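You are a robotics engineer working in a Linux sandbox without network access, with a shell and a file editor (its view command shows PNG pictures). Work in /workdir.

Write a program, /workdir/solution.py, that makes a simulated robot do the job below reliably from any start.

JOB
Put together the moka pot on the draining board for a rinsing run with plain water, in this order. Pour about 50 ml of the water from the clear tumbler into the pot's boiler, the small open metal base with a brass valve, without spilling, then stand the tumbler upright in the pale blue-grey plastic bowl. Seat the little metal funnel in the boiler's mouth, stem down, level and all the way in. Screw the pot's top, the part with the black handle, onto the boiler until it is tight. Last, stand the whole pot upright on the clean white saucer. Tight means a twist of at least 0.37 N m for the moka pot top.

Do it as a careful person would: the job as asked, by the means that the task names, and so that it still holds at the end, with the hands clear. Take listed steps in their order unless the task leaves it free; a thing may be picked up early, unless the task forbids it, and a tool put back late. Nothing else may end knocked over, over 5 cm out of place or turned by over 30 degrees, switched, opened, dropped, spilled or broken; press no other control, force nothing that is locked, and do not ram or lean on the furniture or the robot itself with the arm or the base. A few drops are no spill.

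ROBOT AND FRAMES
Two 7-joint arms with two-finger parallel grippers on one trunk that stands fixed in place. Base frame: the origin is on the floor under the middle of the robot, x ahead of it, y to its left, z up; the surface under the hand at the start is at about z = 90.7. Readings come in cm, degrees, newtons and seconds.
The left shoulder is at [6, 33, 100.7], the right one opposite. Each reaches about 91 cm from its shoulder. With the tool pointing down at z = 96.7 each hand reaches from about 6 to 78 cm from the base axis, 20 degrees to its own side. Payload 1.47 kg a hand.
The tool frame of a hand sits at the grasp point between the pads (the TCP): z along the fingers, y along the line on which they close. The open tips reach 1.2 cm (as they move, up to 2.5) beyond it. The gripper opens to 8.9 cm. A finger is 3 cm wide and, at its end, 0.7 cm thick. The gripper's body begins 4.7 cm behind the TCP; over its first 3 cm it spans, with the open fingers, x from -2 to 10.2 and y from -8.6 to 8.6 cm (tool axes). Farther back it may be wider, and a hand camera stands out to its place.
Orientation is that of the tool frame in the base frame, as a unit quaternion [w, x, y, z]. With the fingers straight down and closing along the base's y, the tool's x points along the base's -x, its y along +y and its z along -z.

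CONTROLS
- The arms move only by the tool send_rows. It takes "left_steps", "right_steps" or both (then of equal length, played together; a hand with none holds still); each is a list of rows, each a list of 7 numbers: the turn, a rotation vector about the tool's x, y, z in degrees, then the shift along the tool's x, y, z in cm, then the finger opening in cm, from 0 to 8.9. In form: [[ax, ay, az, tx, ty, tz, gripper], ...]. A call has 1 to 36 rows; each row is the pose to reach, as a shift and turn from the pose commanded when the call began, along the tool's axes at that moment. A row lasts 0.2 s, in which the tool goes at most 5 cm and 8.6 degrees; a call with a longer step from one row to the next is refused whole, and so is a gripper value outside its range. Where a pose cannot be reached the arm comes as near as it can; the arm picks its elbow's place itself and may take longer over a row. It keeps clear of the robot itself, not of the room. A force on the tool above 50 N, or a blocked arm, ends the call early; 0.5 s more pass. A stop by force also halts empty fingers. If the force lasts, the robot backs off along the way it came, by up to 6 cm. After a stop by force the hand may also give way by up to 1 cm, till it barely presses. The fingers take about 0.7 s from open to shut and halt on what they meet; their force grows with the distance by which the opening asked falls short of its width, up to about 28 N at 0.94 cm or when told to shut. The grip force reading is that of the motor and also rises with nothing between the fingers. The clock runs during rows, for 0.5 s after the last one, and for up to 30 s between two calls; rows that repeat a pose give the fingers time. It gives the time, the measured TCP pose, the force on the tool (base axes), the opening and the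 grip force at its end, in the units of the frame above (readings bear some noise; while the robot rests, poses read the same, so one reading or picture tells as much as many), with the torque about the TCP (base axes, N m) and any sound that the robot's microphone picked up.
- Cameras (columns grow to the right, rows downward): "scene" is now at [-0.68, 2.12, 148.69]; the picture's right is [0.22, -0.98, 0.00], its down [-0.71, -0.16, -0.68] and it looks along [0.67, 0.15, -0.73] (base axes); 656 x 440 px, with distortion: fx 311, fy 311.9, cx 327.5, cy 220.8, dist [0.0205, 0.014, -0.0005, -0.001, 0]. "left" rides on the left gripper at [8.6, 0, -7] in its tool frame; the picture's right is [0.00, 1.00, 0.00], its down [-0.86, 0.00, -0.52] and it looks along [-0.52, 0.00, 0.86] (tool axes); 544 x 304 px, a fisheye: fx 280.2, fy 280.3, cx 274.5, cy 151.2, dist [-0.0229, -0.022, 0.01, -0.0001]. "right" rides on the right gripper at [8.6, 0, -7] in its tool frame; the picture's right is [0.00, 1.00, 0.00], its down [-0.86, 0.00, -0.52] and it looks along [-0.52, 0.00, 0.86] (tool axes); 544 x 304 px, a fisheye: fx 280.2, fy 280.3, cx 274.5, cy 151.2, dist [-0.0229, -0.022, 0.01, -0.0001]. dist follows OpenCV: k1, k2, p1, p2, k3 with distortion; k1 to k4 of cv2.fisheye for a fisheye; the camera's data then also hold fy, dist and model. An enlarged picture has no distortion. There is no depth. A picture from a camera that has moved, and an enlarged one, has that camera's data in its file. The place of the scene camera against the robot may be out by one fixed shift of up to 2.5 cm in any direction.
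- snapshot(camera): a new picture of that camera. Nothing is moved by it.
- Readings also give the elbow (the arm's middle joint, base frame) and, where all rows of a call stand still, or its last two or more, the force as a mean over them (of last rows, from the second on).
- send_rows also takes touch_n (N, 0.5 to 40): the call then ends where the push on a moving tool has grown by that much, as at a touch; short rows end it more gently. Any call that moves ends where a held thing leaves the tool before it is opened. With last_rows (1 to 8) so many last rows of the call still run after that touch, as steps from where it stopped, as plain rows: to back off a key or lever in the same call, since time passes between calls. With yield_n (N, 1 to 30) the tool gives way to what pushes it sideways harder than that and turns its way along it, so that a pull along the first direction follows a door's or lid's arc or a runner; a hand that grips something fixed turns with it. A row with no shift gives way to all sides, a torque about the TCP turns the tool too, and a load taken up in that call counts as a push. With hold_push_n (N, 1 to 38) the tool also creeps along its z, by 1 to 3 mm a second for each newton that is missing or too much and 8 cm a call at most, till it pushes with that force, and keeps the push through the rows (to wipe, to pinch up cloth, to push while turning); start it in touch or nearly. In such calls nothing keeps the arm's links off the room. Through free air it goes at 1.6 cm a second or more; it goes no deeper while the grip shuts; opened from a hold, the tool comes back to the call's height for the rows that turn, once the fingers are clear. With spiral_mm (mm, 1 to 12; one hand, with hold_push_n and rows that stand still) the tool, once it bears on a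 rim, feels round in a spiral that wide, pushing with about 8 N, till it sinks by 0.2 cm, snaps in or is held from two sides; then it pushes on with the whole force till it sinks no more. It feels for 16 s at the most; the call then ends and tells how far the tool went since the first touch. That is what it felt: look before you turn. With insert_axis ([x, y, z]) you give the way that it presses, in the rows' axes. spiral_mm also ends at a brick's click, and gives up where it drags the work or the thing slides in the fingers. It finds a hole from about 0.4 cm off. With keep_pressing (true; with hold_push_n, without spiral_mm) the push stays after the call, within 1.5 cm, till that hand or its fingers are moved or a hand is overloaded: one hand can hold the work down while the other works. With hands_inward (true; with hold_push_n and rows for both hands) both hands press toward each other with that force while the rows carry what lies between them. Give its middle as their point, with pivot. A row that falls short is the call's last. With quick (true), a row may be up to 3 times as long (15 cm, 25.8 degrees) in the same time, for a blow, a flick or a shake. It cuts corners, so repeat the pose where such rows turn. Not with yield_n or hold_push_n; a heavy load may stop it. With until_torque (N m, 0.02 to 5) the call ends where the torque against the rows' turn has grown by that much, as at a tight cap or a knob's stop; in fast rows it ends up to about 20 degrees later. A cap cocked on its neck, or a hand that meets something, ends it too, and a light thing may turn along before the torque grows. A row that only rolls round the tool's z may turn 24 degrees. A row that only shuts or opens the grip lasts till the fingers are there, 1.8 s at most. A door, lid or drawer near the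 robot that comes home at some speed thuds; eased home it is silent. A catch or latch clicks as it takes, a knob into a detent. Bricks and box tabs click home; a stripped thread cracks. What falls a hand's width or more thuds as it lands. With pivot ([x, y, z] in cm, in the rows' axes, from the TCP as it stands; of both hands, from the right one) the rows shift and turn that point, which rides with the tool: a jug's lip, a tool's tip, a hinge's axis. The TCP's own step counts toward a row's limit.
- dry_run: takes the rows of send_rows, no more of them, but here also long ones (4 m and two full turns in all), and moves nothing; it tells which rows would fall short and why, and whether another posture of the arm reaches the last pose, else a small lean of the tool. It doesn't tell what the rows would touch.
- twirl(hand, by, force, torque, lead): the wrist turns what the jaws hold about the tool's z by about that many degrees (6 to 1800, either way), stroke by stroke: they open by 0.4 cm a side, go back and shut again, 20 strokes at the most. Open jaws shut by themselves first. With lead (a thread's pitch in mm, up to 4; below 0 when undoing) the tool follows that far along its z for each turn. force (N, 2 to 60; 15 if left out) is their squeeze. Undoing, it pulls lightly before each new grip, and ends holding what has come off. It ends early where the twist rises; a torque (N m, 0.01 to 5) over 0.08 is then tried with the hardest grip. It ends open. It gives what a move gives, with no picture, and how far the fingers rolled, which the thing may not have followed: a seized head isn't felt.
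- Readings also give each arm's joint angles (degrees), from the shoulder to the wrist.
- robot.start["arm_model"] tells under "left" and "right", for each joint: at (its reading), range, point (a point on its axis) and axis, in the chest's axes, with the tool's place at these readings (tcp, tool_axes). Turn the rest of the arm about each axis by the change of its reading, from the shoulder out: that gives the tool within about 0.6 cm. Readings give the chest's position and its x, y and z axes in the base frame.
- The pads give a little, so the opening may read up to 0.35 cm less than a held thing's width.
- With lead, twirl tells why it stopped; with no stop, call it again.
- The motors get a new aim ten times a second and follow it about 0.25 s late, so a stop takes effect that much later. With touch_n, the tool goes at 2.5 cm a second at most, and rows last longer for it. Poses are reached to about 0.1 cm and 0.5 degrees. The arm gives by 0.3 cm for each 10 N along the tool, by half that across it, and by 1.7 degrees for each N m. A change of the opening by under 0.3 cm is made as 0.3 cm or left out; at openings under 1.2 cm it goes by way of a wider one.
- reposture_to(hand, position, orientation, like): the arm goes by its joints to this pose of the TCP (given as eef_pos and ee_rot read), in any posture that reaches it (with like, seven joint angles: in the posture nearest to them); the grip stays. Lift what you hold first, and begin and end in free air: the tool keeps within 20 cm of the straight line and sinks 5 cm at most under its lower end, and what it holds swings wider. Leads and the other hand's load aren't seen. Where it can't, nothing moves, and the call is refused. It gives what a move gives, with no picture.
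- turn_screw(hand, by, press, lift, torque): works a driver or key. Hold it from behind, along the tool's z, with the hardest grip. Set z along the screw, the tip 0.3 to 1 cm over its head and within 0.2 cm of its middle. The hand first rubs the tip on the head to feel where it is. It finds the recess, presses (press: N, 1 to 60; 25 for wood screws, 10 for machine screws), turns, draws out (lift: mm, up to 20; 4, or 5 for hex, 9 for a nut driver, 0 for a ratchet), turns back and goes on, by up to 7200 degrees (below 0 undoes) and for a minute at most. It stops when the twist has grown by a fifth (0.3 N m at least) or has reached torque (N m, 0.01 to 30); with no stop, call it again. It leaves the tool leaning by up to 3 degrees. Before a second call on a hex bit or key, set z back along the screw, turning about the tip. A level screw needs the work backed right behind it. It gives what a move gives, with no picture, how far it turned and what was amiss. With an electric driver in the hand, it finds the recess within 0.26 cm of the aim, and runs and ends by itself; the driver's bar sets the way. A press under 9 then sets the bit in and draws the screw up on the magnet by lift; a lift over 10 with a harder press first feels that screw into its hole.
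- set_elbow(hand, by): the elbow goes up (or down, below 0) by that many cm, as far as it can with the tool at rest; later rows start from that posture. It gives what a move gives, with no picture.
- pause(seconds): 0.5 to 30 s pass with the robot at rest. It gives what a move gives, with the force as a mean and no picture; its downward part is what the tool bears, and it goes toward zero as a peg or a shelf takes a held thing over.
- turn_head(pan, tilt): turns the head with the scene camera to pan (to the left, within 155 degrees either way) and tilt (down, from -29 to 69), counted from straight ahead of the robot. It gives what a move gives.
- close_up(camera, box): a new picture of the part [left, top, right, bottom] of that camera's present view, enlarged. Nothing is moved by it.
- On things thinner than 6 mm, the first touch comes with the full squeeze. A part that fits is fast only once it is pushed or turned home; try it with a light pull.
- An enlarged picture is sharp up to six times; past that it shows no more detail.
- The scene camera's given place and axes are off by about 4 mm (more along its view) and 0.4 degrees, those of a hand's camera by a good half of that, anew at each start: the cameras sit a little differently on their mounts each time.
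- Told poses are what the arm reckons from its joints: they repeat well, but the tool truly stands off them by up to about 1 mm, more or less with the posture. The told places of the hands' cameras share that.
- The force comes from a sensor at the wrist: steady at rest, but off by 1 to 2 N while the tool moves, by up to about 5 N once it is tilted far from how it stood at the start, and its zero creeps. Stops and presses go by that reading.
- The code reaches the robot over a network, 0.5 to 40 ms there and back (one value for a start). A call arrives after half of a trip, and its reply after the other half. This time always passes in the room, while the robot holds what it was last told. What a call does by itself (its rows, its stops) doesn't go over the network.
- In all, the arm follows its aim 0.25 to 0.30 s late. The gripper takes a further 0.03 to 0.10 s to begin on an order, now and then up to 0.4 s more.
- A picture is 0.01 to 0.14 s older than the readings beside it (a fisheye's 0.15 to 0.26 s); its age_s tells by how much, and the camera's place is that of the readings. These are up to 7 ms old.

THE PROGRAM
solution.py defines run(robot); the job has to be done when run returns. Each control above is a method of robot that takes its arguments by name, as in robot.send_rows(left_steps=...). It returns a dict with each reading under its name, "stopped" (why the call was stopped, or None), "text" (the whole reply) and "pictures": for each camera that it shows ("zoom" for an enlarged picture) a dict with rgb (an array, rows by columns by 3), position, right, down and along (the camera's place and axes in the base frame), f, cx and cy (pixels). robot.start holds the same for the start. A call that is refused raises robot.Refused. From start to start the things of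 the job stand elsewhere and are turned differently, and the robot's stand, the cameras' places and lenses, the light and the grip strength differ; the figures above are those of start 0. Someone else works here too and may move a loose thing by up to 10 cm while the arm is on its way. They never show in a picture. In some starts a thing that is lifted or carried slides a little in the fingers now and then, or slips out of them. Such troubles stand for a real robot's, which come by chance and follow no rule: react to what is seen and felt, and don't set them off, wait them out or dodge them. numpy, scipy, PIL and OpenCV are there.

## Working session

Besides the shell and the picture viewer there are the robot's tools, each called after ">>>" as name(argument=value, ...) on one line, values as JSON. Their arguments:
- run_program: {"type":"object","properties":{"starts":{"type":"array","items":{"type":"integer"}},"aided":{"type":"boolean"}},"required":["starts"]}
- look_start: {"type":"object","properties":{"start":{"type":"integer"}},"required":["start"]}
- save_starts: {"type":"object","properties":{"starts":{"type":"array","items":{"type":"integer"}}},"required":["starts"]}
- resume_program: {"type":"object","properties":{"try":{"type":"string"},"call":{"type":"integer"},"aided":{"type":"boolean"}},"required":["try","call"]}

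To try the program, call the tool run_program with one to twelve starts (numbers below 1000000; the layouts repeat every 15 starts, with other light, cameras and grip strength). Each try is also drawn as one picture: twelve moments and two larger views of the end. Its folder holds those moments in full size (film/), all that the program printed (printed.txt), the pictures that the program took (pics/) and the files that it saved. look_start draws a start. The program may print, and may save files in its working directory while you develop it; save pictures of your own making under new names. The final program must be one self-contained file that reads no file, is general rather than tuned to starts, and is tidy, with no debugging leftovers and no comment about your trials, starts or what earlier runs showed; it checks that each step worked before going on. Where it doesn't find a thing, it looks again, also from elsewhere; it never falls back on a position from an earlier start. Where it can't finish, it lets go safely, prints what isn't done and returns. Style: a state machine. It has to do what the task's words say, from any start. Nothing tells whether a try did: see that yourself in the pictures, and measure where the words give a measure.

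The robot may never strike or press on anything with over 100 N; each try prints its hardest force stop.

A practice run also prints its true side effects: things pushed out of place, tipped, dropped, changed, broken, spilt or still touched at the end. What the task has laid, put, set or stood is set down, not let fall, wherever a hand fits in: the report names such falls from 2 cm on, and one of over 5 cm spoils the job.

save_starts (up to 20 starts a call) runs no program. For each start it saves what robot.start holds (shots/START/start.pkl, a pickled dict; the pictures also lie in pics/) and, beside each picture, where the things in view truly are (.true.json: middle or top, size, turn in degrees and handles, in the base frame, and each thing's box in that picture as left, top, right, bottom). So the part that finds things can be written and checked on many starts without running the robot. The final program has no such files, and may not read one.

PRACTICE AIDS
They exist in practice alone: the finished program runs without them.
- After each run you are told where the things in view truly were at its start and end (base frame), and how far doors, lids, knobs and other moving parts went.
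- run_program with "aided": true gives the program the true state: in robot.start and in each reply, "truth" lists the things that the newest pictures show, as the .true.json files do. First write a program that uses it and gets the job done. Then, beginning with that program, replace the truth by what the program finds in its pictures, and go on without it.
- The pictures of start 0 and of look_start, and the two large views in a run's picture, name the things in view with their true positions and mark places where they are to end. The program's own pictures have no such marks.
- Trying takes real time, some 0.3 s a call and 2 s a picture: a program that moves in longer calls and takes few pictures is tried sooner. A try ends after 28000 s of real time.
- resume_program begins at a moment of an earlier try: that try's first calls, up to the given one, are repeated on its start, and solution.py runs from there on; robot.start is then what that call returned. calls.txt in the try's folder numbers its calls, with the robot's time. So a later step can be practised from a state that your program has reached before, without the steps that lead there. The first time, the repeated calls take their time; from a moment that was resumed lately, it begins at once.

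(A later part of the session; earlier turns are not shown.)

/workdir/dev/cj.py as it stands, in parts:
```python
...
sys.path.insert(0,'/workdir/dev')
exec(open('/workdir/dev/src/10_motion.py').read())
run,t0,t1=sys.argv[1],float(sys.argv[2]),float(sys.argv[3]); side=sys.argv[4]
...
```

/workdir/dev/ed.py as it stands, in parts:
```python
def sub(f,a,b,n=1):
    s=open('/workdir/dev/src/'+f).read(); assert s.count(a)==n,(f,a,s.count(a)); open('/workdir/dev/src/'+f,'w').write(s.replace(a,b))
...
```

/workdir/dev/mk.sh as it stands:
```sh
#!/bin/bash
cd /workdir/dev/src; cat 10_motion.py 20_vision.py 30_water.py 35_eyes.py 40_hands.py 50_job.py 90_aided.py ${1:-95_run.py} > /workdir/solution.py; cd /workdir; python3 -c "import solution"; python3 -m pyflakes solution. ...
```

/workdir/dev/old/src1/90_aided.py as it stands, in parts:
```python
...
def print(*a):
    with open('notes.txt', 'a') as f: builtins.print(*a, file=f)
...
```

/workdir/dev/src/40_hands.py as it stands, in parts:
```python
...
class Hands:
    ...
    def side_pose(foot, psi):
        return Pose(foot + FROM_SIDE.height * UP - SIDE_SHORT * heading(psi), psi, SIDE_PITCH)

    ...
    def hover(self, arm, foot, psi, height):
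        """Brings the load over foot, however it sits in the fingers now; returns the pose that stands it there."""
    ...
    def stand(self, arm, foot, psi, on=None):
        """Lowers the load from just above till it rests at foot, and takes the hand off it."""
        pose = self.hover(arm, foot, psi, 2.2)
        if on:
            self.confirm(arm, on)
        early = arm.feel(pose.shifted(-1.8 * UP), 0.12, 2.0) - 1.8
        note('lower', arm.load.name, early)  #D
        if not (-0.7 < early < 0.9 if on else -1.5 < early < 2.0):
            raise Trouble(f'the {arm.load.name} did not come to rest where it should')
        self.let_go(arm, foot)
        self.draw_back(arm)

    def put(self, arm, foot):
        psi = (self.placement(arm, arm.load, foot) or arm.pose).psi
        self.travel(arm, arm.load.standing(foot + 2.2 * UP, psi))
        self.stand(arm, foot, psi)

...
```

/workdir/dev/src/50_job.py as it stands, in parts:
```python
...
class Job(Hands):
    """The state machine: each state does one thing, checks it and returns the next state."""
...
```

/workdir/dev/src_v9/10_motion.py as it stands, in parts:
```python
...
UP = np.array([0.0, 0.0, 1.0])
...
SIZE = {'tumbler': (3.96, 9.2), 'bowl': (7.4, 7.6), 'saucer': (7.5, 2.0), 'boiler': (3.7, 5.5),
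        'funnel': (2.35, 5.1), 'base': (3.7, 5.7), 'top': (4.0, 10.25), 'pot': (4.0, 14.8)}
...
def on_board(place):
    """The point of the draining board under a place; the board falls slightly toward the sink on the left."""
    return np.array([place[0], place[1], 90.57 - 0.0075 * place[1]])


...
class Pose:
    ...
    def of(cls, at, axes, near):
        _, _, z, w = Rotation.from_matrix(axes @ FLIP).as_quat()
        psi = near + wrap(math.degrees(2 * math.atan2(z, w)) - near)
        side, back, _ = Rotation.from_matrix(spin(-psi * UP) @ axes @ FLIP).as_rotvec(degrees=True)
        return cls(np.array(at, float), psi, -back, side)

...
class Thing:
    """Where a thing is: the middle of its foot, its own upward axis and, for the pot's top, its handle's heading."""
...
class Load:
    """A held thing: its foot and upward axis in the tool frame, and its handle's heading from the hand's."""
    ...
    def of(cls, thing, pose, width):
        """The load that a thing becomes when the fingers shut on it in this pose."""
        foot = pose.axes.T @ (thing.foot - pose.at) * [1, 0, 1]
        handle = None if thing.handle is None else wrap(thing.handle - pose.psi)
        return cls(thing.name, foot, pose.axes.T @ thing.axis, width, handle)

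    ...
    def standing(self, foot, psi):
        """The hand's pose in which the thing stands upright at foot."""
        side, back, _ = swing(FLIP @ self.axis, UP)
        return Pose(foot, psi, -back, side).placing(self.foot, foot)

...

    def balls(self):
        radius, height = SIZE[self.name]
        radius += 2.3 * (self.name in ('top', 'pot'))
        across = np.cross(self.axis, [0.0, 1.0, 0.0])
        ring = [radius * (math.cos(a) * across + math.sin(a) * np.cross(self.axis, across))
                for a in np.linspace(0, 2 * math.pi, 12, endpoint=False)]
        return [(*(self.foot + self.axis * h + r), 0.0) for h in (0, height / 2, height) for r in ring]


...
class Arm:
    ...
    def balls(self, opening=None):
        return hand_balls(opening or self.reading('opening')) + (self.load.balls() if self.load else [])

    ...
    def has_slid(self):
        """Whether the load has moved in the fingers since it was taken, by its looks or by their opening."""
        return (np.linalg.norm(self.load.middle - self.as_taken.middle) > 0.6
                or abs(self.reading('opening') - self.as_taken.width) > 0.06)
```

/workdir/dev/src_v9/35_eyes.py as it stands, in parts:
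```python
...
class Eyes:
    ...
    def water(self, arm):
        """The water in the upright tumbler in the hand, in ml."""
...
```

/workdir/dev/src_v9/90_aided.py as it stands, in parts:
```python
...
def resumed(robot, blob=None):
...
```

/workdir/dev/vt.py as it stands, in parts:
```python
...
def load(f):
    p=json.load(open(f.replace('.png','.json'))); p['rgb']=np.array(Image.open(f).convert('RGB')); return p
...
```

```bash
cd /workdir; cp solution.py dev/final_v2.py; cd runs; python3 - <<'E'
from PIL import Image, ImageDraw
import glob
W=Image.new('RGB',(1680,1200))
for i,s in enumerate(range(124,136)):
    f=sorted(glob.glob(f'056_start{s}/film/11_*.png'))[0]
    im=Image.open(f).convert('RGB'); w,h=im.size
    im=im.crop((int(w*.22),int(h*.22),int(w*.88),int(h*.75))).resize((560,300),Image.LANCZOS)
    ImageDraw.Draw(im).text((4,4),str(s),fill=(255,0,0))
    W.paste(im,((i%3)*560,(i//3)*300))
W.save('/tmp/a.png')
E
sed -n 55,215p 056_start129/calls.txt | awk '{printf "%s:%s:%s%s  ", $1,$2,$4,($5?"("$5" "$6" "$7" "$8")":"")}'; echo; ls 056_start129/film;  python3 - <<'E'
import glob,json
for f in sorted(glob.glob('/workdir/runs/056_start129/pics/*.json'))[:75]:
    if 'zoom' in f: continue
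    d=json.load(open(f)); print(f.split('/')[-1], d['position'], [round(x,2) for x in d['along']])
E
```

```text
55:78.0:send_rows  56:78.8:send_rows  57:83.5:send_rows  58:84.3:send_rows  59:85.0:send_rows  60:85.8:send_rows  61:86.5:send_rows  62:87.5:pause  63:87.5:snapshot  64:88.7:send_rows  65:92.4:send_rows  66:93.8:send_rows  67:95.3:send_rows  68:96.9:send_rows  69:97.9:pause  70:97.9:snapshot  71:98.1:close_up  72:99.5:send_rows  73:102.0:send_rows  74:102.7:send_rows  75:103.8:pause  76:103.8:snapshot  77:103.9:close_up  78:107.1:send_rows  79:107.8:send_rows  80:110.1:set_elbow  81:111.3:send_rows  82:112.0:send_rows  83:113.0:pause  84:113.0:snapshot  85:117.4:send_rows  86:118.2:send_rows  87:119.9:send_rows  88:121.3:send_rows  89:122.8:pause  90:123.8:pause  91:123.8:snapshot  92:128.1:send_rows  93:133.3:send_rows  94:134.0:send_rows  95:135.6:send_rows  96:136.3:send_rows  97:137.0:send_rows  98:141.0:send_rows  99:146.3:send_rows  100:148.2:send_rows  101:150.3:send_rows  102:151.8:send_rows  103:152.6:send_rows  104:153.3:send_rows  105:154.1:send_rows  106:154.8:send_rows  107:155.8:pause  108:155.9:snapshot  109:157.3:send_rows  110:158.2:send_rows  111:159.0:send_rows  112:163.7:send_rows  113:165.0:send_rows  114:167.2:send_rows  115:167.9:send_rows  116:171.1:send_rows  117:171.8:send_rows  118:172.6:send_rows  119:175.2:send_rows  120:176.0:send_rows  121:176.7:send_rows  122:178.5:set_elbow  123:180.2:send_rows  124:181.2:pause  125:181.3:snapshot  126:183.0:send_rows  127:184.0:pause  128:184.1:snapshot  129:184.1:close_up  130:184.1:close_up  131:186.7:send_rows  132:187.4:send_rows  133:189.0:set_elbow  134:190.7:send_rows  135:191.7:pause  136:191.7:snapshot  137:193.5:send_rows  138:194.5:pause  139:194.5:snapshot  140:194.6:close_up  141:194.6:close_up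  142:203.6:send_rows  143:204.4:send_rows  144:205.1:send_rows  145:207.5:send_rows  146:208.2:send_rows  147:209.2:pause  148:209.3:snapshot  149:212.0:send_rows  150:213.1:pause  151:213.1:snapshot  152:213.2:close_up  153:214.4:send_rows  154:216.9:send_rows  155:217.7:send_rows  156:218.7:pause  157:218.7:snapshot  158:218.8:close_up  159:222.2:send_rows  160:224.2:set_elbow  161:225.3:send_rows  162:226.3:pause  163:226.4:snapshot  164:230.5:send_rows  165:231.4:send_rows  166:232.2:send_rows  167:234.1:send_rows  168:235.4:send_rows  169:236.9:pause  170:237.9:pause  171:238.0:snapshot  172:242.3:send_rows  173:247.6:send_rows  174:251.6:send_rows  175:252.3:send_rows  176:253.3:pause  177:253.3:snapshot  178:254.6:send_rows  179:255.3:send_rows  180:255.3:dry_run  181:256.4:pause  182:256.4:snapshot  183:260.3:send_rows  184:264.6:send_rows  185:265.4:send_rows  186:266.1:send_rows  187:267.6:pause  188:268.7:pause  189:268.7:snapshot  190:270.5:pause  191:271.5:pause  192:271.6:snapshot  193:275.9:send_rows  194:281.3:send_rows  195:282.1:send_rows  196:282.8:send_rows  197:283.8:pause  198:283.8:snapshot  199:284.8:send_rows  200:289.7:send_rows  201:291.0:send_rows  202:293.2:send_rows  203:297.2:send_rows  204:297.9:send_rows  205:298.6:send_rows  206:299.5:set_elbow  207:300.5:pause  208:300.5:snapshot  209:300.7:close_up  210:301.9:send_rows  211:302.7:set_elbow  212:305.1:send_rows  213:305.8:send_rows  214:306.9:pause  215:306.9:snapshot  
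00_0s.png
01_24s.png
02_68s.png
03_94s.png
04_120s.png
05_154s.png
06_217s.png
07_281s.png
08_354s.png
09_440s.png
10_607s.png
11_680s.png
000_left.json [24.57, 20.87, 134.35] [0.52, 0.0, -0.86]
000_right.json [21.78, -10.2, 137.18] [0.52, 0.0, -0.86]
000_scene.json [0.61, 2.59, 151.3] [0.82, 0.2, -0.54]
005_left.json [37.92, 17.06, 140.99] [0.25, 0.0, -0.97]
009_left.json [37.92, 17.06, 140.99] [0.25, 0.0, -0.97]
017_right.json [37.93, -17.02, 141.03] [0.26, 0.0, -0.97]
021_right.json [37.93, -17.02, 141.03] [0.26, 0.0, -0.97]
029_right.json [52.48, 5.49, 110.22] [-0.36, 0.37, -0.86]
035_right.json [45.39, 12.73, 110.15] [0.36, -0.37, -0.86]
046_left.json [46.45, 4.71, 110.21] [0.25, 0.45, -0.86]
051_left.json [51.44, 13.55, 110.14] [-0.25, -0.45, -0.86]
057_left.json [65.3, 11.25, 112.58] [-0.49, 0.18, -0.86]
061_left.json [68.83, 10.3, 108.53] [-0.49, 0.18, -0.85]
075_left.json [54.26, -6.48, 106.45] [-0.46, 0.23, -0.86]
084_left.json [50.53, -6.07, 112.65] [-0.39, 0.34, -0.86]
091_left.json [52.05, 26.58, 116.44] [-0.51, 0.07, -0.86]
101_left.json [40.79, 37.94, 108.51] [0.31, -0.48, -0.82]
109_left.json [45.21, 31.19, 106.01] [0.31, -0.48, -0.82]
130_left.json [45.21, 31.51, 106.76] [0.32, -0.48, -0.82]
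149_left.json [37.89, 17.06, 141.0] [0.26, 0.0, -0.97]
153_left.json [37.89, 17.06, 141.0] [0.26, 0.0, -0.97]
161_right.json [38.01, -17.02, 141.08] [0.25, -0.0, -0.97]
165_right.json [38.01, -17.02, 141.07] [0.25, -0.0, -0.97]
175_left.json [54.76, 11.14, 112.93] [-0.14, 0.06, -0.99]
178_left.json [50.9, -8.73, 112.64] [-0.38, 0.35, -0.86]
185_left.json [52.43, 27.07, 116.49] [-0.52, 0.07, -0.85]
191_left.json [40.96, 38.09, 108.5] [0.31, -0.48, -0.82]
200_left.json [45.28, 31.41, 105.95] [0.32, -0.48, -0.82]
207_left.json [47.08, -4.23, 109.98] [-0.01, 0.28, -0.96]
212_right.json [40.85, -41.38, 120.74] [0.11, 0.68, -0.73]
220_left.json [46.82, 2.82, 115.65] [0.03, -0.58, -0.82]
223_left.json [46.82, 2.82, 115.65] [0.03, -0.58, -0.82]
230_left.json [47.6, 32.59, 106.91] [0.04, -0.57, -0.82]
241_left.json [79.43, 27.29, 121.73] [-0.32, 0.03, -0.95]
248_left.json [52.97, 27.46, 116.52] [-0.51, 0.06, -0.86]
252_left.json [50.74, 27.88, 112.2] [-0.1, 0.01, -0.99]
263_left.json [79.33, 24.37, 117.91] [-0.07, 0.08, -0.99]
267_left.json [79.46, 24.41, 110.59] [-0.07, 0.07, -0.99]
278_left.json [80.06, 27.6, 118.13] [-0.37, 0.03, -0.93]
281_left.json [80.06, 27.6, 118.14] [-0.37, 0.03, -0.93]
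290_right.json [54.73, 10.95, 112.92] [-0.15, 0.06, -0.99]
308_right.json [51.16, 9.4, 110.14] [-0.05, 0.52, -0.86]
319_right.json [54.39, 16.6, 110.12] [-0.36, -0.37, -0.86]
325_right.json [57.0, 18.73, 108.64] [-0.37, -0.37, -0.86]
337_right.json [50.46, -1.33, 112.31] [-0.33, -0.39, -0.86]
342_right.json [52.84, 1.46, 107.82] [-0.33, -0.4, -0.85]
355_right.json [51.58, -2.23, 112.87] [-0.43, -0.29, -0.86]
366_right.json [51.53, -2.22, 112.95] [-0.43, -0.29, -0.86]
378_left.json [67.83, -3.74, 118.76] [-0.18, 0.38, -0.91]
```

View /tmp/a.png

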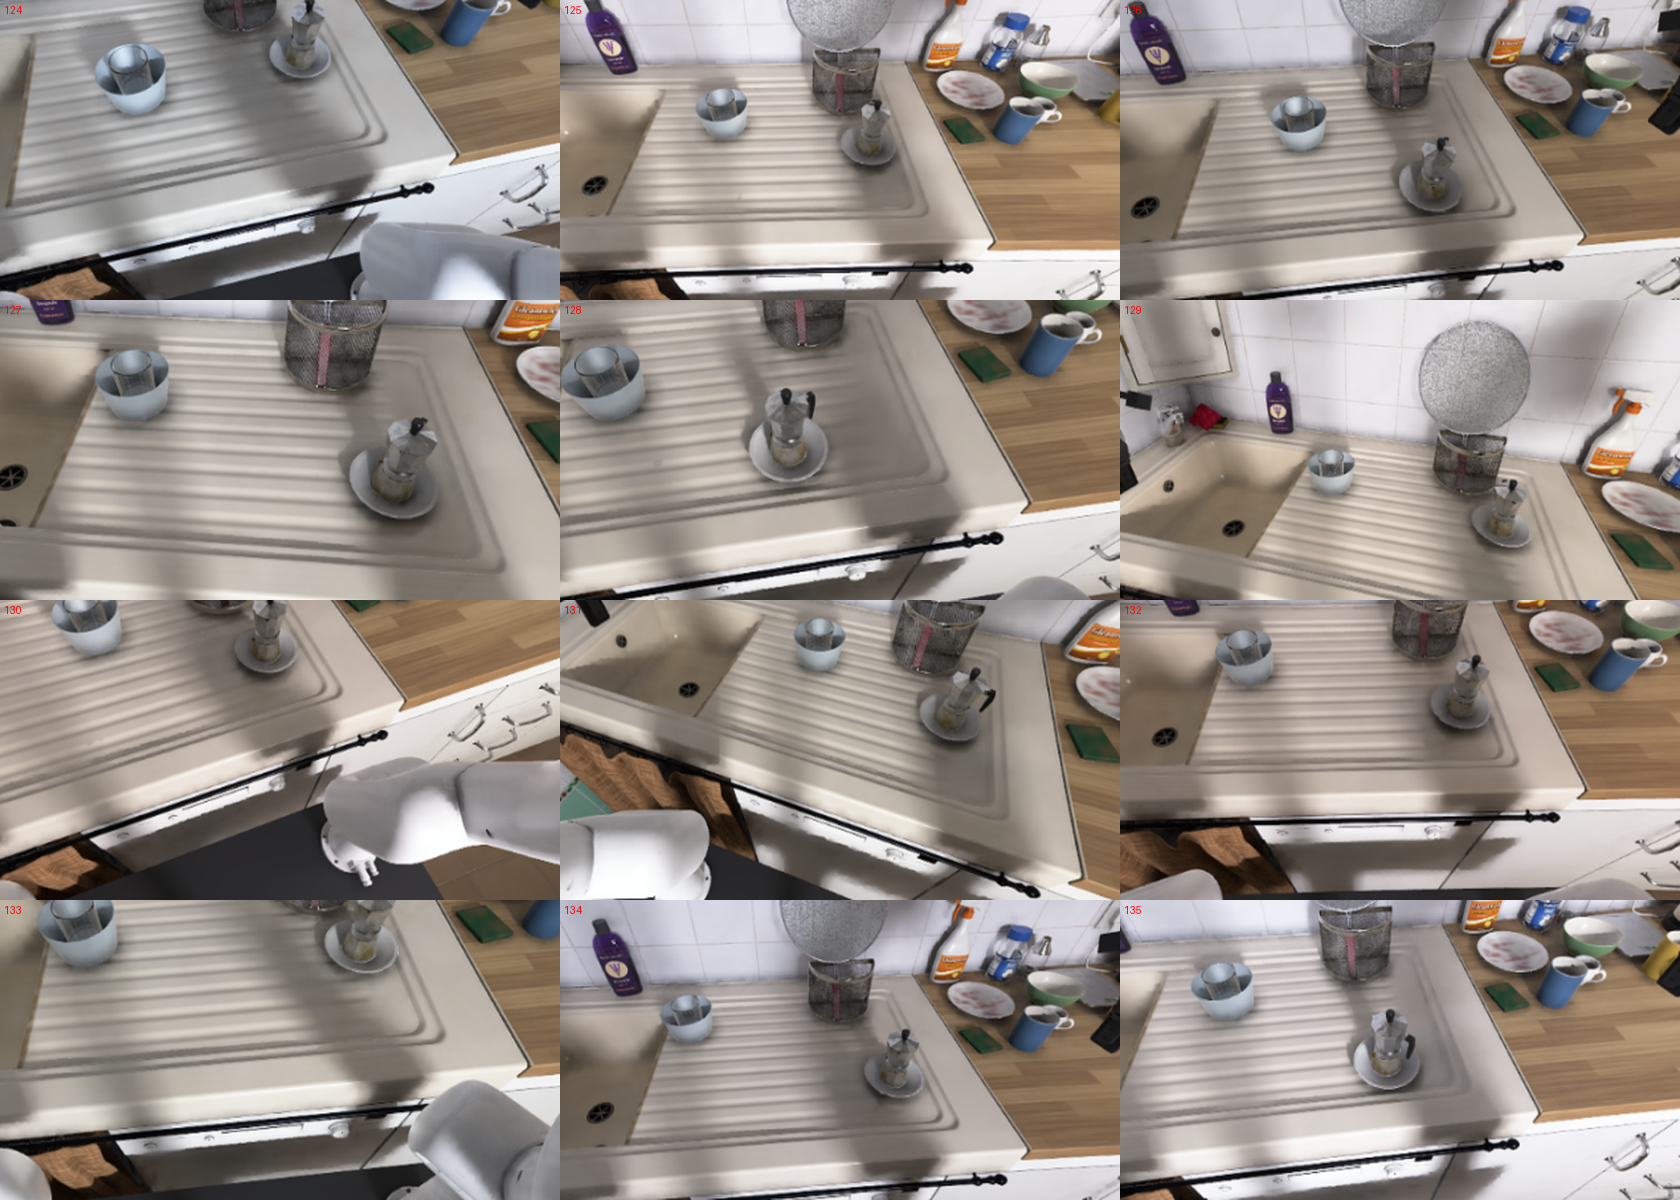

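View /workdir/runs/056_start129/film.png

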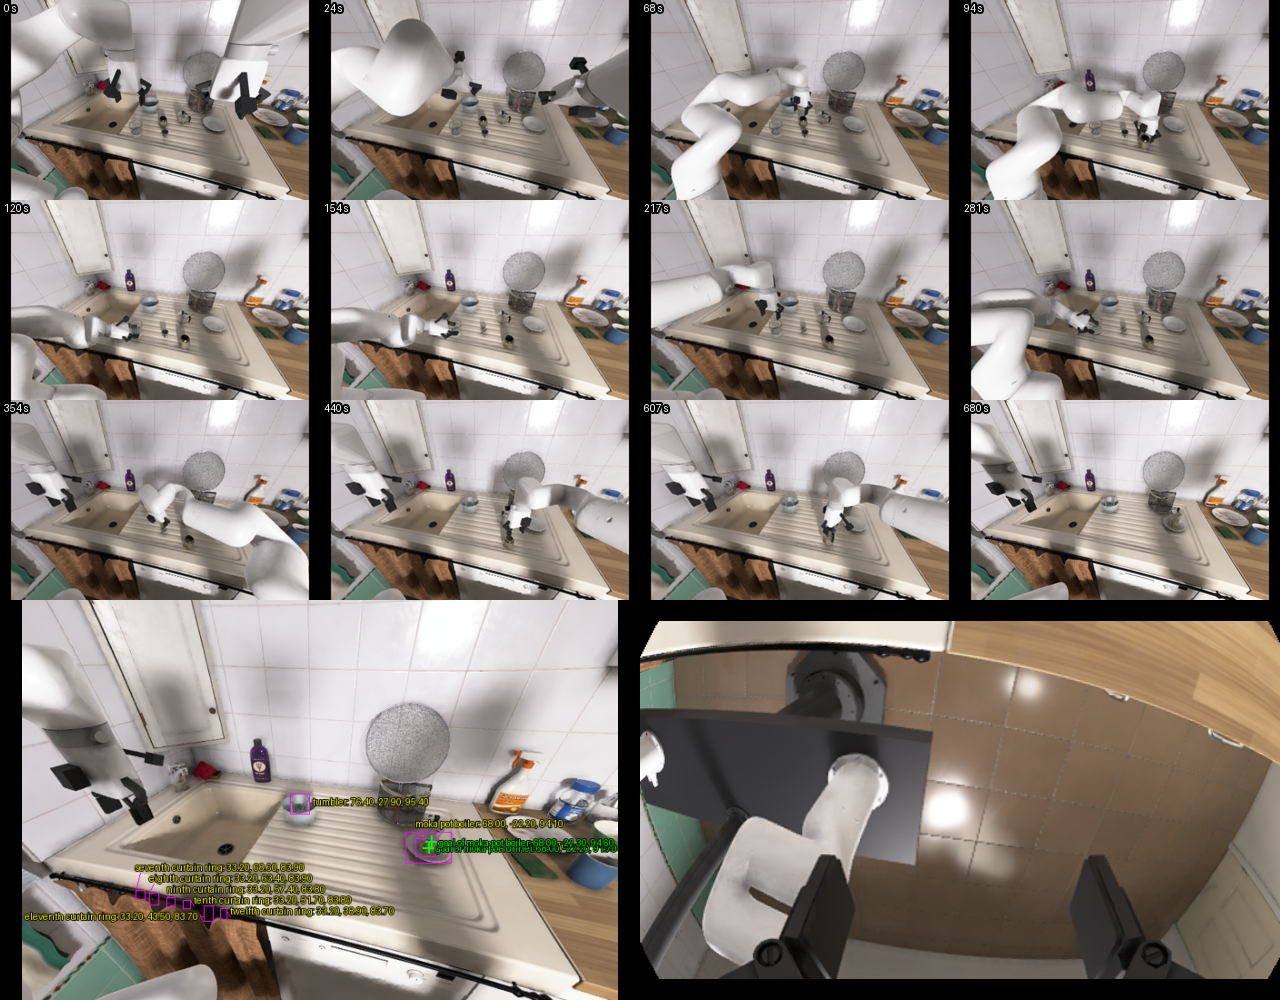

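```bash
cd /workdir; cat > solution.py <<'E'
def run(robot):
    r = robot.pause(seconds=0.5)
    print({k: r[k] for k in ('left_eef_pos', 'left_ee_rot', 'left_opening', 'left_elbow')})
    for c in ('left', 'right', 'scene'):
        r = robot.snapshot(camera=c)
        print([(t['name'], t.get('centre'), t.get('tilt')) for t in r.get('truth', []) if t['name'] == 'tumbler'])
E
```

```text
(no output)
```

>>> resume_program(try="056_start129", call=98, aided=true)

```text
start 129: the program ran to its end; ended at 142 s after 4 calls; force stops 0; side effects: water glass is still touched; picture: runs/057_start129/film.png
truly, at the start (base frame, cm): tumbler middle [47.4, 27.7, 95.0], turned 103.0 degrees; moka pot boiler middle [60.9, 13.2, 93.2], turned 54.0 degrees; moka pot funnel middle [49.3, 9.6, 93.0], turned 178.0 degrees; moka boiler top [60.9, 13.2, 90.9], turned 54.0 degrees; saucer middle [68.0, -22.3, 91.7], turned -95.0 degrees
truly, at the end (base frame, cm): tumbler middle [44.5, 0.5, 102.1], turned 98.0 degrees; moka pot boiler middle [47.3, -5.3, 93.4], turned 72.0 degrees; suds bowl top [76.3, 27.8, 90.8], turned -12.0 degrees; moka pot funnel middle [47.4, 13.1, 92.0], turned -14.0 degrees; moka boiler top [47.3, -5.3, 91.0], turned 72.0 degrees; saucer middle [68.0, -22.3, 91.7], turned -95.0 degrees; moka pot lid middle [66.0, 0.0, 98.2], turned to -0.0 degrees (shut 0.0, open 110.0); moka pot top middle [66.0, -1.2, 94.0], turned -90.0 degrees; dishwasher power key middle [35.4, 20.8, 72.9], slid to -0.0 (shut 0.0, open 0.2); dishwasher programme dial middle [34.7, -18.7, 72.9], turned to 0.0 degrees (shut 0.0, open 180.0); small plastic bowl middle [76.3, 27.8, 94.2], turned -12.0 degrees
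truly, parts that move: tenth curtain ring slides from 0 (shut) to 397 (open) mm: -0 at the start, -0 to -0 on the way, -0 at the end; eleventh curtain ring slides from 0 (shut) to 471 (open) mm: -0 at the start, -0 to -0 on the way, -0 at the end; ninth curtain ring slides from 0 (shut) to 348 (open) mm: 0 at the start, 0 to 0 on the way, 0 at the end; twelfth curtain ring slides from 0 (shut) to 509 (open) mm: 0 at the start, 0 to 0 on the way, 0 at the end; eighth curtain ring slides from 0 (shut) to 295 (open) mm: -0 at the start, -0 to -0 on the way, -0 at the end; seventh curtain ring slides from 0 (shut) to 252 (open) mm: -0 at the start, -0 to -0 on the way, -0 at the end; moka pot lid turns from 0 (shut) to 110 (open) degrees: -0 at the start, -0 to -0 on the way, -0 at the end; dishwasher start key slides from 0 (shut) to 2 (open) mm: -0 at the start, -0 to -0 on the way, -0 at the end
{'left_eef_pos': [44.05, 1.38, 107.97], 'left_ee_rot': [0.255, 0.74, -0.392, 0.483], 'left_opening': 7.8, 'left_elbow': [-4.2, 31.49, 128.6]}
[('tumbler', [44.5, 0.5, 102.1], 5)]
[('tumbler', [44.5, 0.5, 102.1], 5)]
[('tumbler', [44.5, 0.5, 102.1], 5)]
```

```bash
cd /workdir; cp dev/final_v2.py solution.py; ls runs/057_start129/pics; python3 - <<'E'
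from PIL import Image
import glob
fs=['/workdir/runs/056_start129/pics/109_left.png']+sorted(glob.glob('/workdir/runs/057_start129/pics/*_left.png'))[-1:]+sorted(glob.glob('/workdir/runs/057_start129/pics/*_right.png'))[-1:]+['/workdir/runs/056_start129/pics/130_left.png']
W=Image.new('RGB',(1088,608))
for i,f in enumerate(fs): W.paste(Image.open(f).convert('RGB'),(544*(i%2),304*(i//2)))
W.save('/tmp/a.png')
E
```

```text
121_left.json
121_left.png
122_right.json
122_right.png
123_scene.json
123_scene.png
```

View /tmp/a.png

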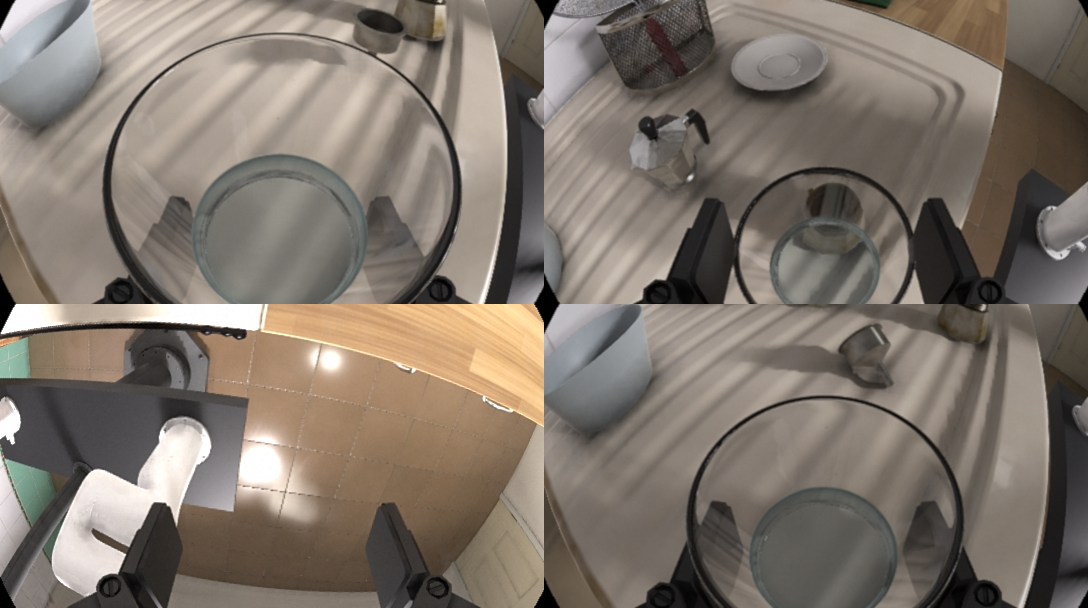

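```bash
cd /workdir/dev; cp -r src src_v10; python3 - <<'E'
from ed import *
sub('10_motion.py','''    def balls(self):
        radius, height = SIZE[self.name]''','''    def balls(self, sag=0.0):
        radius, height = SIZE[self.name]''')
sub('10_motion.py','for h in (0, height / 2, height) for r in ring]','for h in (-sag, height / 2, height) for r in ring]')
sub('10_motion.py','(self.load.balls() if self.load else [])','(self.load.balls(self.sag()) if self.load else [])')
s=open('src/10_motion.py').read().rstrip('\n')+'''

    def sag(self):
        """How much lower than believed the load may hang: a tumbler held from the side can slide down to its rim."""
        return 7.0 if self.load.name == 'tumbler' and self.load.aslant and self.has_slid() else 0.0
'''
open('src/10_motion.py','w').write(s)
sub('40_hands.py','''        pose = self.hover(arm, foot, psi, 2.2)
''','''        sag = arm.sag()
        pose = self.hover(arm, foot, psi, 2.2 + sag)
''')
sub('40_hands.py','-1.5 < early < 2.0):','-1.5 < early < 2.0 + sag):')
sub('40_hands.py','arm.load.standing(foot + 2.2 * UP, psi))\n        self.stand(arm, foot, psi)','arm.load.standing(foot + (2.2 + arm.sag()) * UP, psi))\n        self.stand(arm, foot, psi)')
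E
diff -r src_v10 src; cat > src/x9.py <<'E'


def run(robot):
    job, _ = resumed(robot)
    P = dict(bowl=(76.3, 27.8), saucer=(68.0, -22.3), tumbler=(47.4, 27.7), top=(66.0, 0.0), boiler=(47.3, -5.3), funnel=(49.3, 9.6))
    job.things = {n: Thing(n, on_board(p), -90.0 if n == 'top' else None) for n, p in P.items()}
    t = job.things['tumbler']
    job.left.asked = 0.0
    job.left.load = job.left.as_taken = Load.of(t, job.side_pose(t.foot, -57.0), 7.33)
    job.step = 'clear_way'
    def stop(s):
        s.link('snapshot', camera='left')
        print('tumbler', s.things['tumbler'].foot, 'water', s.eyes.water(s.left))
    Job.pour = stop
    job.run('clear_way')
E
bash mk.sh x9.py 2>&1 | tail -2
```

```text
diff -r src_v10/10_motion.py src/10_motion.py
192c192
<     def balls(self):
---
>     def balls(self, sag=0.0):
198c198
<         return [(*(self.foot + self.axis * h + r), 0.0) for h in (0, height / 2, height) for r in ring]
---
>         return [(*(self.foot + self.axis * h + r), 0.0) for h in (-sag, height / 2, height) for r in ring]
284c284
<         return hand_balls(opening or self.reading('opening')) + (self.load.balls() if self.load else [])
---
>         return hand_balls(opening or self.reading('opening')) + (self.load.balls(self.sag()) if self.load else [])
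421a422,425
> 
>     def sag(self):
>         """How much lower than believed the load may hang: a tumbler held from the side can slide down to its rim."""
>         return 7.0 if self.load.name == 'tumbler' and self.load.aslant and self.has_slid() else 0.0
diff -r src_v10/40_hands.py src/40_hands.py
289c289,290
<         pose = self.hover(arm, foot, psi, 2.2)
---
>         sag = arm.sag()
>         pose = self.hover(arm, foot, psi, 2.2 + sag)
294c295
<         if not (-0.7 < early < 0.9 if on else -1.5 < early < 2.0):
---
>         if not (-0.7 < early < 0.9 if on else -1.5 < early < 2.0 + sag):
301c302
<         self.travel(arm, arm.load.standing(foot + 2.2 * UP, psi))
---
>         self.travel(arm, arm.load.standing(foot + (2.2 + arm.sag()) * UP, psi))
```

>>> resume_program(try="056_start129", call=98, aided=true)

```text
start 129: the program ran to its end; ended at 272 s after 114 calls; force stops 0; side effects: water glass is still touched; picture: runs/058_start129/film.png
truly, at the start (base frame, cm): tumbler middle [47.4, 27.7, 95.0], turned 103.0 degrees; moka pot boiler middle [60.9, 13.2, 93.2], turned 54.0 degrees; moka pot funnel middle [49.3, 9.6, 93.0], turned 178.0 degrees; moka boiler top [60.9, 13.2, 90.9], turned 54.0 degrees; saucer middle [68.0, -22.3, 91.7], turned -95.0 degrees
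truly, at the end (base frame, cm): tumbler middle [47.2, 27.9, 97.1], turned 104.0 degrees; moka pot boiler middle [47.3, -5.3, 93.4], turned 72.0 degrees; suds bowl top [76.3, 27.8, 90.8], turned -12.0 degrees; moka pot funnel middle [47.4, 13.1, 92.0], turned -14.0 degrees; moka boiler top [47.3, -5.3, 91.0], turned 72.0 degrees; saucer middle [68.0, -22.3, 91.7], turned -95.0 degrees; twelfth curtain ring middle [33.2, 38.9, 83.7], slid to 0.0 (shut 0.0, open 50.9); eleventh curtain ring middle [33.2, 43.5, 83.7], slid to -0.0 (shut 0.0, open 47.1); dishwasher power key middle [35.4, 20.8, 72.9], slid to -0.0 (shut 0.0, open 0.2); tenth curtain ring middle [33.2, 51.7, 83.8], slid to -0.0 (shut 0.0, open 39.7); small plastic bowl middle [76.3, 27.8, 94.2], turned -12.0 degrees; ninth curtain ring middle [33.2, 57.4, 83.8], slid to 0.0 (shut 0.0, open 34.8); moka pot lid middle [66.0, 0.0, 98.2], turned to -0.0 degrees (shut 0.0, open 110.0); moka pot top middle [66.0, -1.2, 94.0], turned -90.0 degrees; eighth curtain ring middle [33.2, 63.4, 83.9], slid to -0.0 (shut 0.0, open 29.5)
truly, parts that move: moka pot lid turns from 0 (shut) to 110 (open) degrees: -0 at the start, -0 to -0 on the way, -0 at the end; dishwasher power key slides from 0 (shut) to 2 (open) mm: -0 at the start, -0 to -0 on the way, -0 at the end; dishwasher programme dial turns from 0 (shut) to 180 (open) degrees: 0 at the start, 0 to 0 on the way, 0 at the end; twelfth curtain ring slides from 0 (shut) to 509 (open) mm: 0 at the start, 0 to 0 on the way, 0 at the end; eleventh curtain ring slides from 0 (shut) to 471 (open) mm: -0 at the start, -0 to -0 on the way, -0 at the end; tenth curtain ring slides from 0 (shut) to 397 (open) mm: -0 at the start, -0 to -0 on the way, -0 at the end; ninth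 curtain ring slides from 0 (shut) to 348 (open) mm: 0 at the start, 0 to 0 on the way, 0 at the end; eighth curtain ring slides from 0 (shut) to 295 (open) mm: -0 at the start, -0 to -0 on the way, -0 at the end
Trouble in pouring 50 ml of water into the boiler: the tumbler has been moved.
Trouble in pouring 50 ml of water into the boiler: the tumbler has been moved.
tumbler [47.22934708 27.5581713  90.36361671] water 71.20308724442557
Done, with 0 ml of water in the pot and its top tightened to 0.00 N m.
```

```bash
cd /workdir; cp dev/final_v2.py solution.py; cut -c1-200 runs/058_start129/notes.txt | head -90; python3 - <<'E'
import json
for l in list(open('/workdir/runs/058_start129/calls.jsonl'))[:22]:
    d=json.loads(l); print(d['n'],d['c'],d['o'],d.get('left_eef_pos'),d.get('left_opening'),d.get('left_contact_force'),(d.get('stopped') or '')[:60])
E
```

```text
== clear_way 142.00 call 0
held tumbler 1 q [0.09 0.12] low [0.06 -0.02 0.23] turn [-0.71 -2.94 1.59]
held tumbler 3 q [0.12 0.19] low [0.83 0.22 -1.00] turn [0.30 7.34 -0.68]
HAND hover tumbler [-6.91 -0.02 2.63] tilt 1 expected 0 w 7.80 t 152.40 call 9
lower tumbler 8.36
spot boiler 0.86 [0.28 -0.32]
fit boiler 0.90 [-0.33 0.08 0.68]
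MEASURE boiler left [-0.21 -0.10 -0.01] None 
== take_tumbler 162.50 call 16
spot tumbler 0.40 [0.28 0.40]
fit tumbler 0.54 [0.22 -0.15 1.20]
MEASURE tumbler left [0.39 -0.14 -0.54] None 
outline tumbler 0.16
spot tumbler 0.37 [0.04 0.52]
NOT THERE tumbler [-0.39 0.14 0.54]
== recover 175.60 call 31
== clear_way 179.90 call 34
spot boiler 0.84 [0.40 -0.32]
fit boiler 0.89 [-0.25 0.20 0.69]
MEASURE boiler left [-0.21 -0.08 -0.01] None 
== take_tumbler 185.80 call 40
spot tumbler 0.43 [0.16 0.04]
fit tumbler 0.42 [0.15 -0.10 1.13]
MEASURE tumbler left [0.37 -0.16 -0.54] None 
outline tumbler 0.19
spot tumbler 0.36 [-0.08 0.52]
NOT THERE tumbler [-0.37 0.16 0.54]
== recover 198.70 call 55
== look_round 205.30 call 58
survey bowl 0.89 [76.08 27.58]
survey saucer 0.80 [67.96 -22.40]
survey tumbler 0.66 [47.24 27.58]
survey top 0.73 [65.72 -0.42]
survey boiler 0.86 [47.10 -5.60]
survey funnel 0.45 [32.96 35.98]
lying funnel 0.40 [48.17 11.09 90.80] 116.80 None
lying funnel 0.81 [48.16 11.06 90.80] 120.40 None
MEASURE funnel left [0.76 -2.04 1.32] None 
== clear_way 240.80 call 86
spot boiler 0.86 [0.52 0.04]
fit boiler 0.90 [-0.38 0.05 0.69]
MEASURE boiler left [-0.22 -0.06 -0.01] None 
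== take_tumbler 244.90 call 90
spot tumbler 0.39 [0.04 0.04]
fit tumbler 0.40 [0.28 -0.10 1.09]
MEASURE tumbler left [0.43 -0.14 -0.54] None 
outline tumbler 0.39
spot tumbler 0.38 [-0.08 0.52]
HAND lifted tumbler [0.42 -0.21 -0.51] tilt 8 expected 0 w 7.60 t 266.00 call 106
== pour 266.00 call 106
held tumbler 1 q [0.09 0.33] low [0.72 -0.16 0.38] turn [-0.52 4.15 1.22]
held tumbler 3 q [0.33 0.28] low [0.83 0.08 0.64] turn [-1.00 5.84 2.30]
held tumbler 1 q [0.07 0.36] low [0.73 0.01 0.52] turn [-1.10 4.45 2.53]
level 0.22 3.18
1 send_rows {} [46.53, 28.15, 103.18] 7.8 [0.1, 0.2, -3.1] 
2 send_rows {} [46.44, 28.11, 103.01] 7.8 [0.4, 0.1, -2.8] 
3 send_rows {} [46.55, 28.23, 103.11] 7.8 [0.4, 0.0, -3.1] 
4 send_rows {} [46.52, 28.09, 103.04] 7.8 [0.5, -0.1, -2.9] 
5 send_rows {} [46.36, 28.11, 103.08] 7.8 [0.2, -0.2, -3.1] 
6 pause {'seconds': 0.5} [46.39, 28.13, 103.1] 7.8 [0.3, -0.1, -3.2] 
7 snapshot {'camera': 'left'} None None None 
8 send_rows {} [46.54, 28.16, 103.08] 7.8 [0.6, -0.1, -3.4] 
9 snapshot {'camera': 'left'} None None None 
10 send_rows {'touch_n': 2.0} [46.54, 28.17, 102.23] 7.8 [0.4, -0.1, -2.6] stopped in row 9 (left hand): the force on the tool changed 
11 send_rows {} [46.53, 28.16, 102.23] 8.83 [0.4, -0.1, 0.3] 
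12 send_rows {} [42.27, 34.88, 112.22] 8.83 [0.4, -0.2, 0.1] 
13 send_rows {} [44.78, -2.96, 105.63] 8.83 [0.2, -0.1, 0.3] 
14 pause {'seconds': 0.5} [44.75, -2.94, 105.64] 8.83 [0.1, 0.0, 0.3] 
15 snapshot {'camera': 'left'} None None None 
16 close_up {'camera': 'left', 'box': [220.2551149669069, 16.701411193636005, 332.20305041734895, 128.64934664407807]} None None None 
17 send_rows {} [44.75, -2.95, 105.64] 8.83 [0.2, -0.1, 0.3] 
18 send_rows {} [43.45, 27.78, 109.41] 8.83 [0.0, -0.2, -0.1] 
19 send_rows {} [43.56, 27.67, 109.56] 8.83 [0.2, -0.3, 0.2] 
20 send_rows {} [43.54, 27.72, 109.45] 8.83 [0.3, -0.3, 0.2] 
21 pause {'seconds': 0.5} [43.54, 27.73, 109.47] 8.83 [0.2, -0.2, 0.2] 
22 snapshot {'camera': 'left'} None None None 
```

```bash
cd /workdir/runs/058_start129; ls pics | grep png | tr '\n' ' '; python3 - <<'E'
from PIL import Image
import glob, json
L=json.load(open('log.json'))
for e in L:
    if e.get('truth'):
        print(e['n'], e['tag'], [(t['centre'], t['tilt'], t.get('foot_top_z')) for t in e['truth'] if t['name']=='tumbler'])
fs=sorted(glob.glob('pics/*_left.png'))[:6]
W=Image.new('RGB',(1632,608))
for i,f in enumerate(fs): W.paste(Image.open(f).convert('RGB'),(544*(i%3),304*(i//3)))
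W.save('/tmp/a.png')
for l in list(open('calls.jsonl'))[9:11]: print(l[:900])
E
```

```text
129_left.png 131_left.png 138_left.png 139_zoom.png 146_left.png 147_zoom.png 153_left.png 154_left.png 155_right.png 156_scene.png 165_left.png 166_zoom.png 170_left.png 171_zoom.png 179_left.png 180_left.png 181_right.png 182_scene.png 193_left.png 196_left.png 197_zoom.png 198_zoom.png 204_right.png 207_right.png 208_zoom.png 209_zoom.png 216_left.png 219_left.png 220_zoom.png 225_left.png 226_zoom.png 231_left.png 235_left.png 238_left.png 239_left.png 242_left.png 245_left.png 7 held [([46.8, 27.6, 96.9], 1, [92.2, 101.5])]
9 hover [([46.9, 27.6, 96.8], 1, [92.1, 101.5])]
15 sight boiler [([46.8, 27.7, 95.5], 10, [90.2, 100.8])]
22 sight tumbler [([46.8, 27.7, 95.5], 10, [90.2, 100.8])]
28 confirm tumbler [([46.8, 27.7, 95.5], 10, [90.2, 100.8])]
29 trouble [([46.8, 27.7, 95.5], 10, [90.2, 100.8])]
30 trouble [([46.8, 27.7, 95.5], 10, [90.2, 100.8])]
31 trouble [([46.8, 27.7, 95.5], 10, [90.2, 100.8])]
39 sight boiler [([46.8, 27.7, 95.5], 10, [90.2, 100.8])]
44 sight tumbler [([46.8, 27.7, 95.5], 10, [90.2, 100.8])]
52 confirm tumbler [([46.8, 27.7, 95.5], 10, [90.2, 100.8])]
53 trouble [([46.8, 27.7, 95.5], 10, [90.2, 100.8])]
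54 trouble [([46.8, 27.7, 95.5], 10, [90.2, 100.8])]
55 trouble [([46.8, 27.7, 95.5], 10, [90.2, 100.8])]
65 survey [([46.8, 27.7, 95.5], 10, [90.2, 100.8])]
68 survey [([46.8, 27.7, 95.5], 10, [90.2, 100.8])]
75 survey [([46.8, 27.7, 95.5], 10, [90.2, 100.8])]
78 survey [([46.8, 27.7, 95.5], 10, [90.2, 100.8])]
86 measure funnel [([46.8, 27.7, 95.5], 10, [90.2, 100.8])]
89 sight boiler [([46.8, 27.7, 95.5], 10, [90.2, 100.8])]
94 sight tumbler [([46.8, 27.7, 95.5], 10, [90.2, 100.8])]
100 confirm tumbler [([46.8, 27.7, 95.5], 10, [90.2, 100.8])]
103 at grasp [([46.8, 27.7, 95.5], 10, [90.2, 100.8])]
106 lifted [([47.2, 27.9, 97.1], 8, [91.8, 102.3])]
107 lifted [([47.2, 27.9, 97.1], 8, [91.8, 102.3])]
110 held [([47.2, 27.9, 97.1], 8, [91.8, 102.3])]
113 held [([47.2, 27.9, 97.1], 8, [91.8, 102.3])]
{"c": "send_rows", "n": 10, "o": {"touch_n": 2.0}, "stopped": "stopped in row 9 (left hand): the force on the tool changed by as much as was asked; the commanded pose now lies on the row's line, as far along as the tool got", "time_s": 154.8, "left_eef_pos": [46.54, 28.17, 102.23], "left_ee_rot": [0.265, 0.733, -0.405, 0.478], "left_contact_force": [0.4, -0.1, -2.6], "left_torque": [0.09, 0.06, -0.02], "left_opening": 7.8, "left_grip_force": 28.3, "left_joint angles": [-8.6, -23.4, -11.4, 149.2, 73.1, 63.7, -119.9], "left_elbow": [-1.0, 33.01, 129.59], "right_eef_pos": [29.99, -50.01, 121.99], "right_ee_rot": [-0.001, 0.996, 0.088, 0.0], "right_contact_force": [0.1, 0.3, -0.3], "right_torque": [-0.04, 0.01, 0.0], "right_opening": 8.88, "right_grip_force": 0.0, "right_joint angles": [-18.6, -27.7, -10.2, 99.8, -4.9, 107.5, -39.2], "right_elbow": [-2.91, -31.0, 129.0], "left joints allow a
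{"c": "send_rows", "n": 11, "o": {}, "stopped": null, "time_s": 156.2, "left_eef_pos": [46.53, 28.16, 102.23], "left_ee_rot": [0.265, 0.733, -0.405, 0.478], "left_contact_force": [0.4, -0.1, 0.3], "left_mean force": [0.32, -0.07, -0.28], "left_torque": [0.04, 0.05, -0.04], "left_opening": 8.83, "left_grip_force": 0.0, "left_joint angles": [-8.6, -23.4, -11.4, 149.2, 73.1, 63.7, -119.9], "left_elbow": [-1.0, 33.01, 129.59], "right_eef_pos": [29.98, -50.02, 121.99], "right_ee_rot": [-0.001, 0.996, 0.088, 0.0], "right_contact_force": [0.0, 0.3, -0.2], "right_mean force": [0.0, 0.15, -0.28], "right_torque": [-0.04, 0.0, 0.0], "right_opening": 8.88, "right_grip_force": 0.0, "right_joint angles": [-18.6, -27.7, -10.2, 99.8, -4.9, 107.5, -39.2], "right_elbow": [-2.91, -31.0, 129.0], "left joints allow a turn about the tool's z of": [50.0, -290.0], "chest position": [-0.02, 0.0, 100.71], "chest 
```

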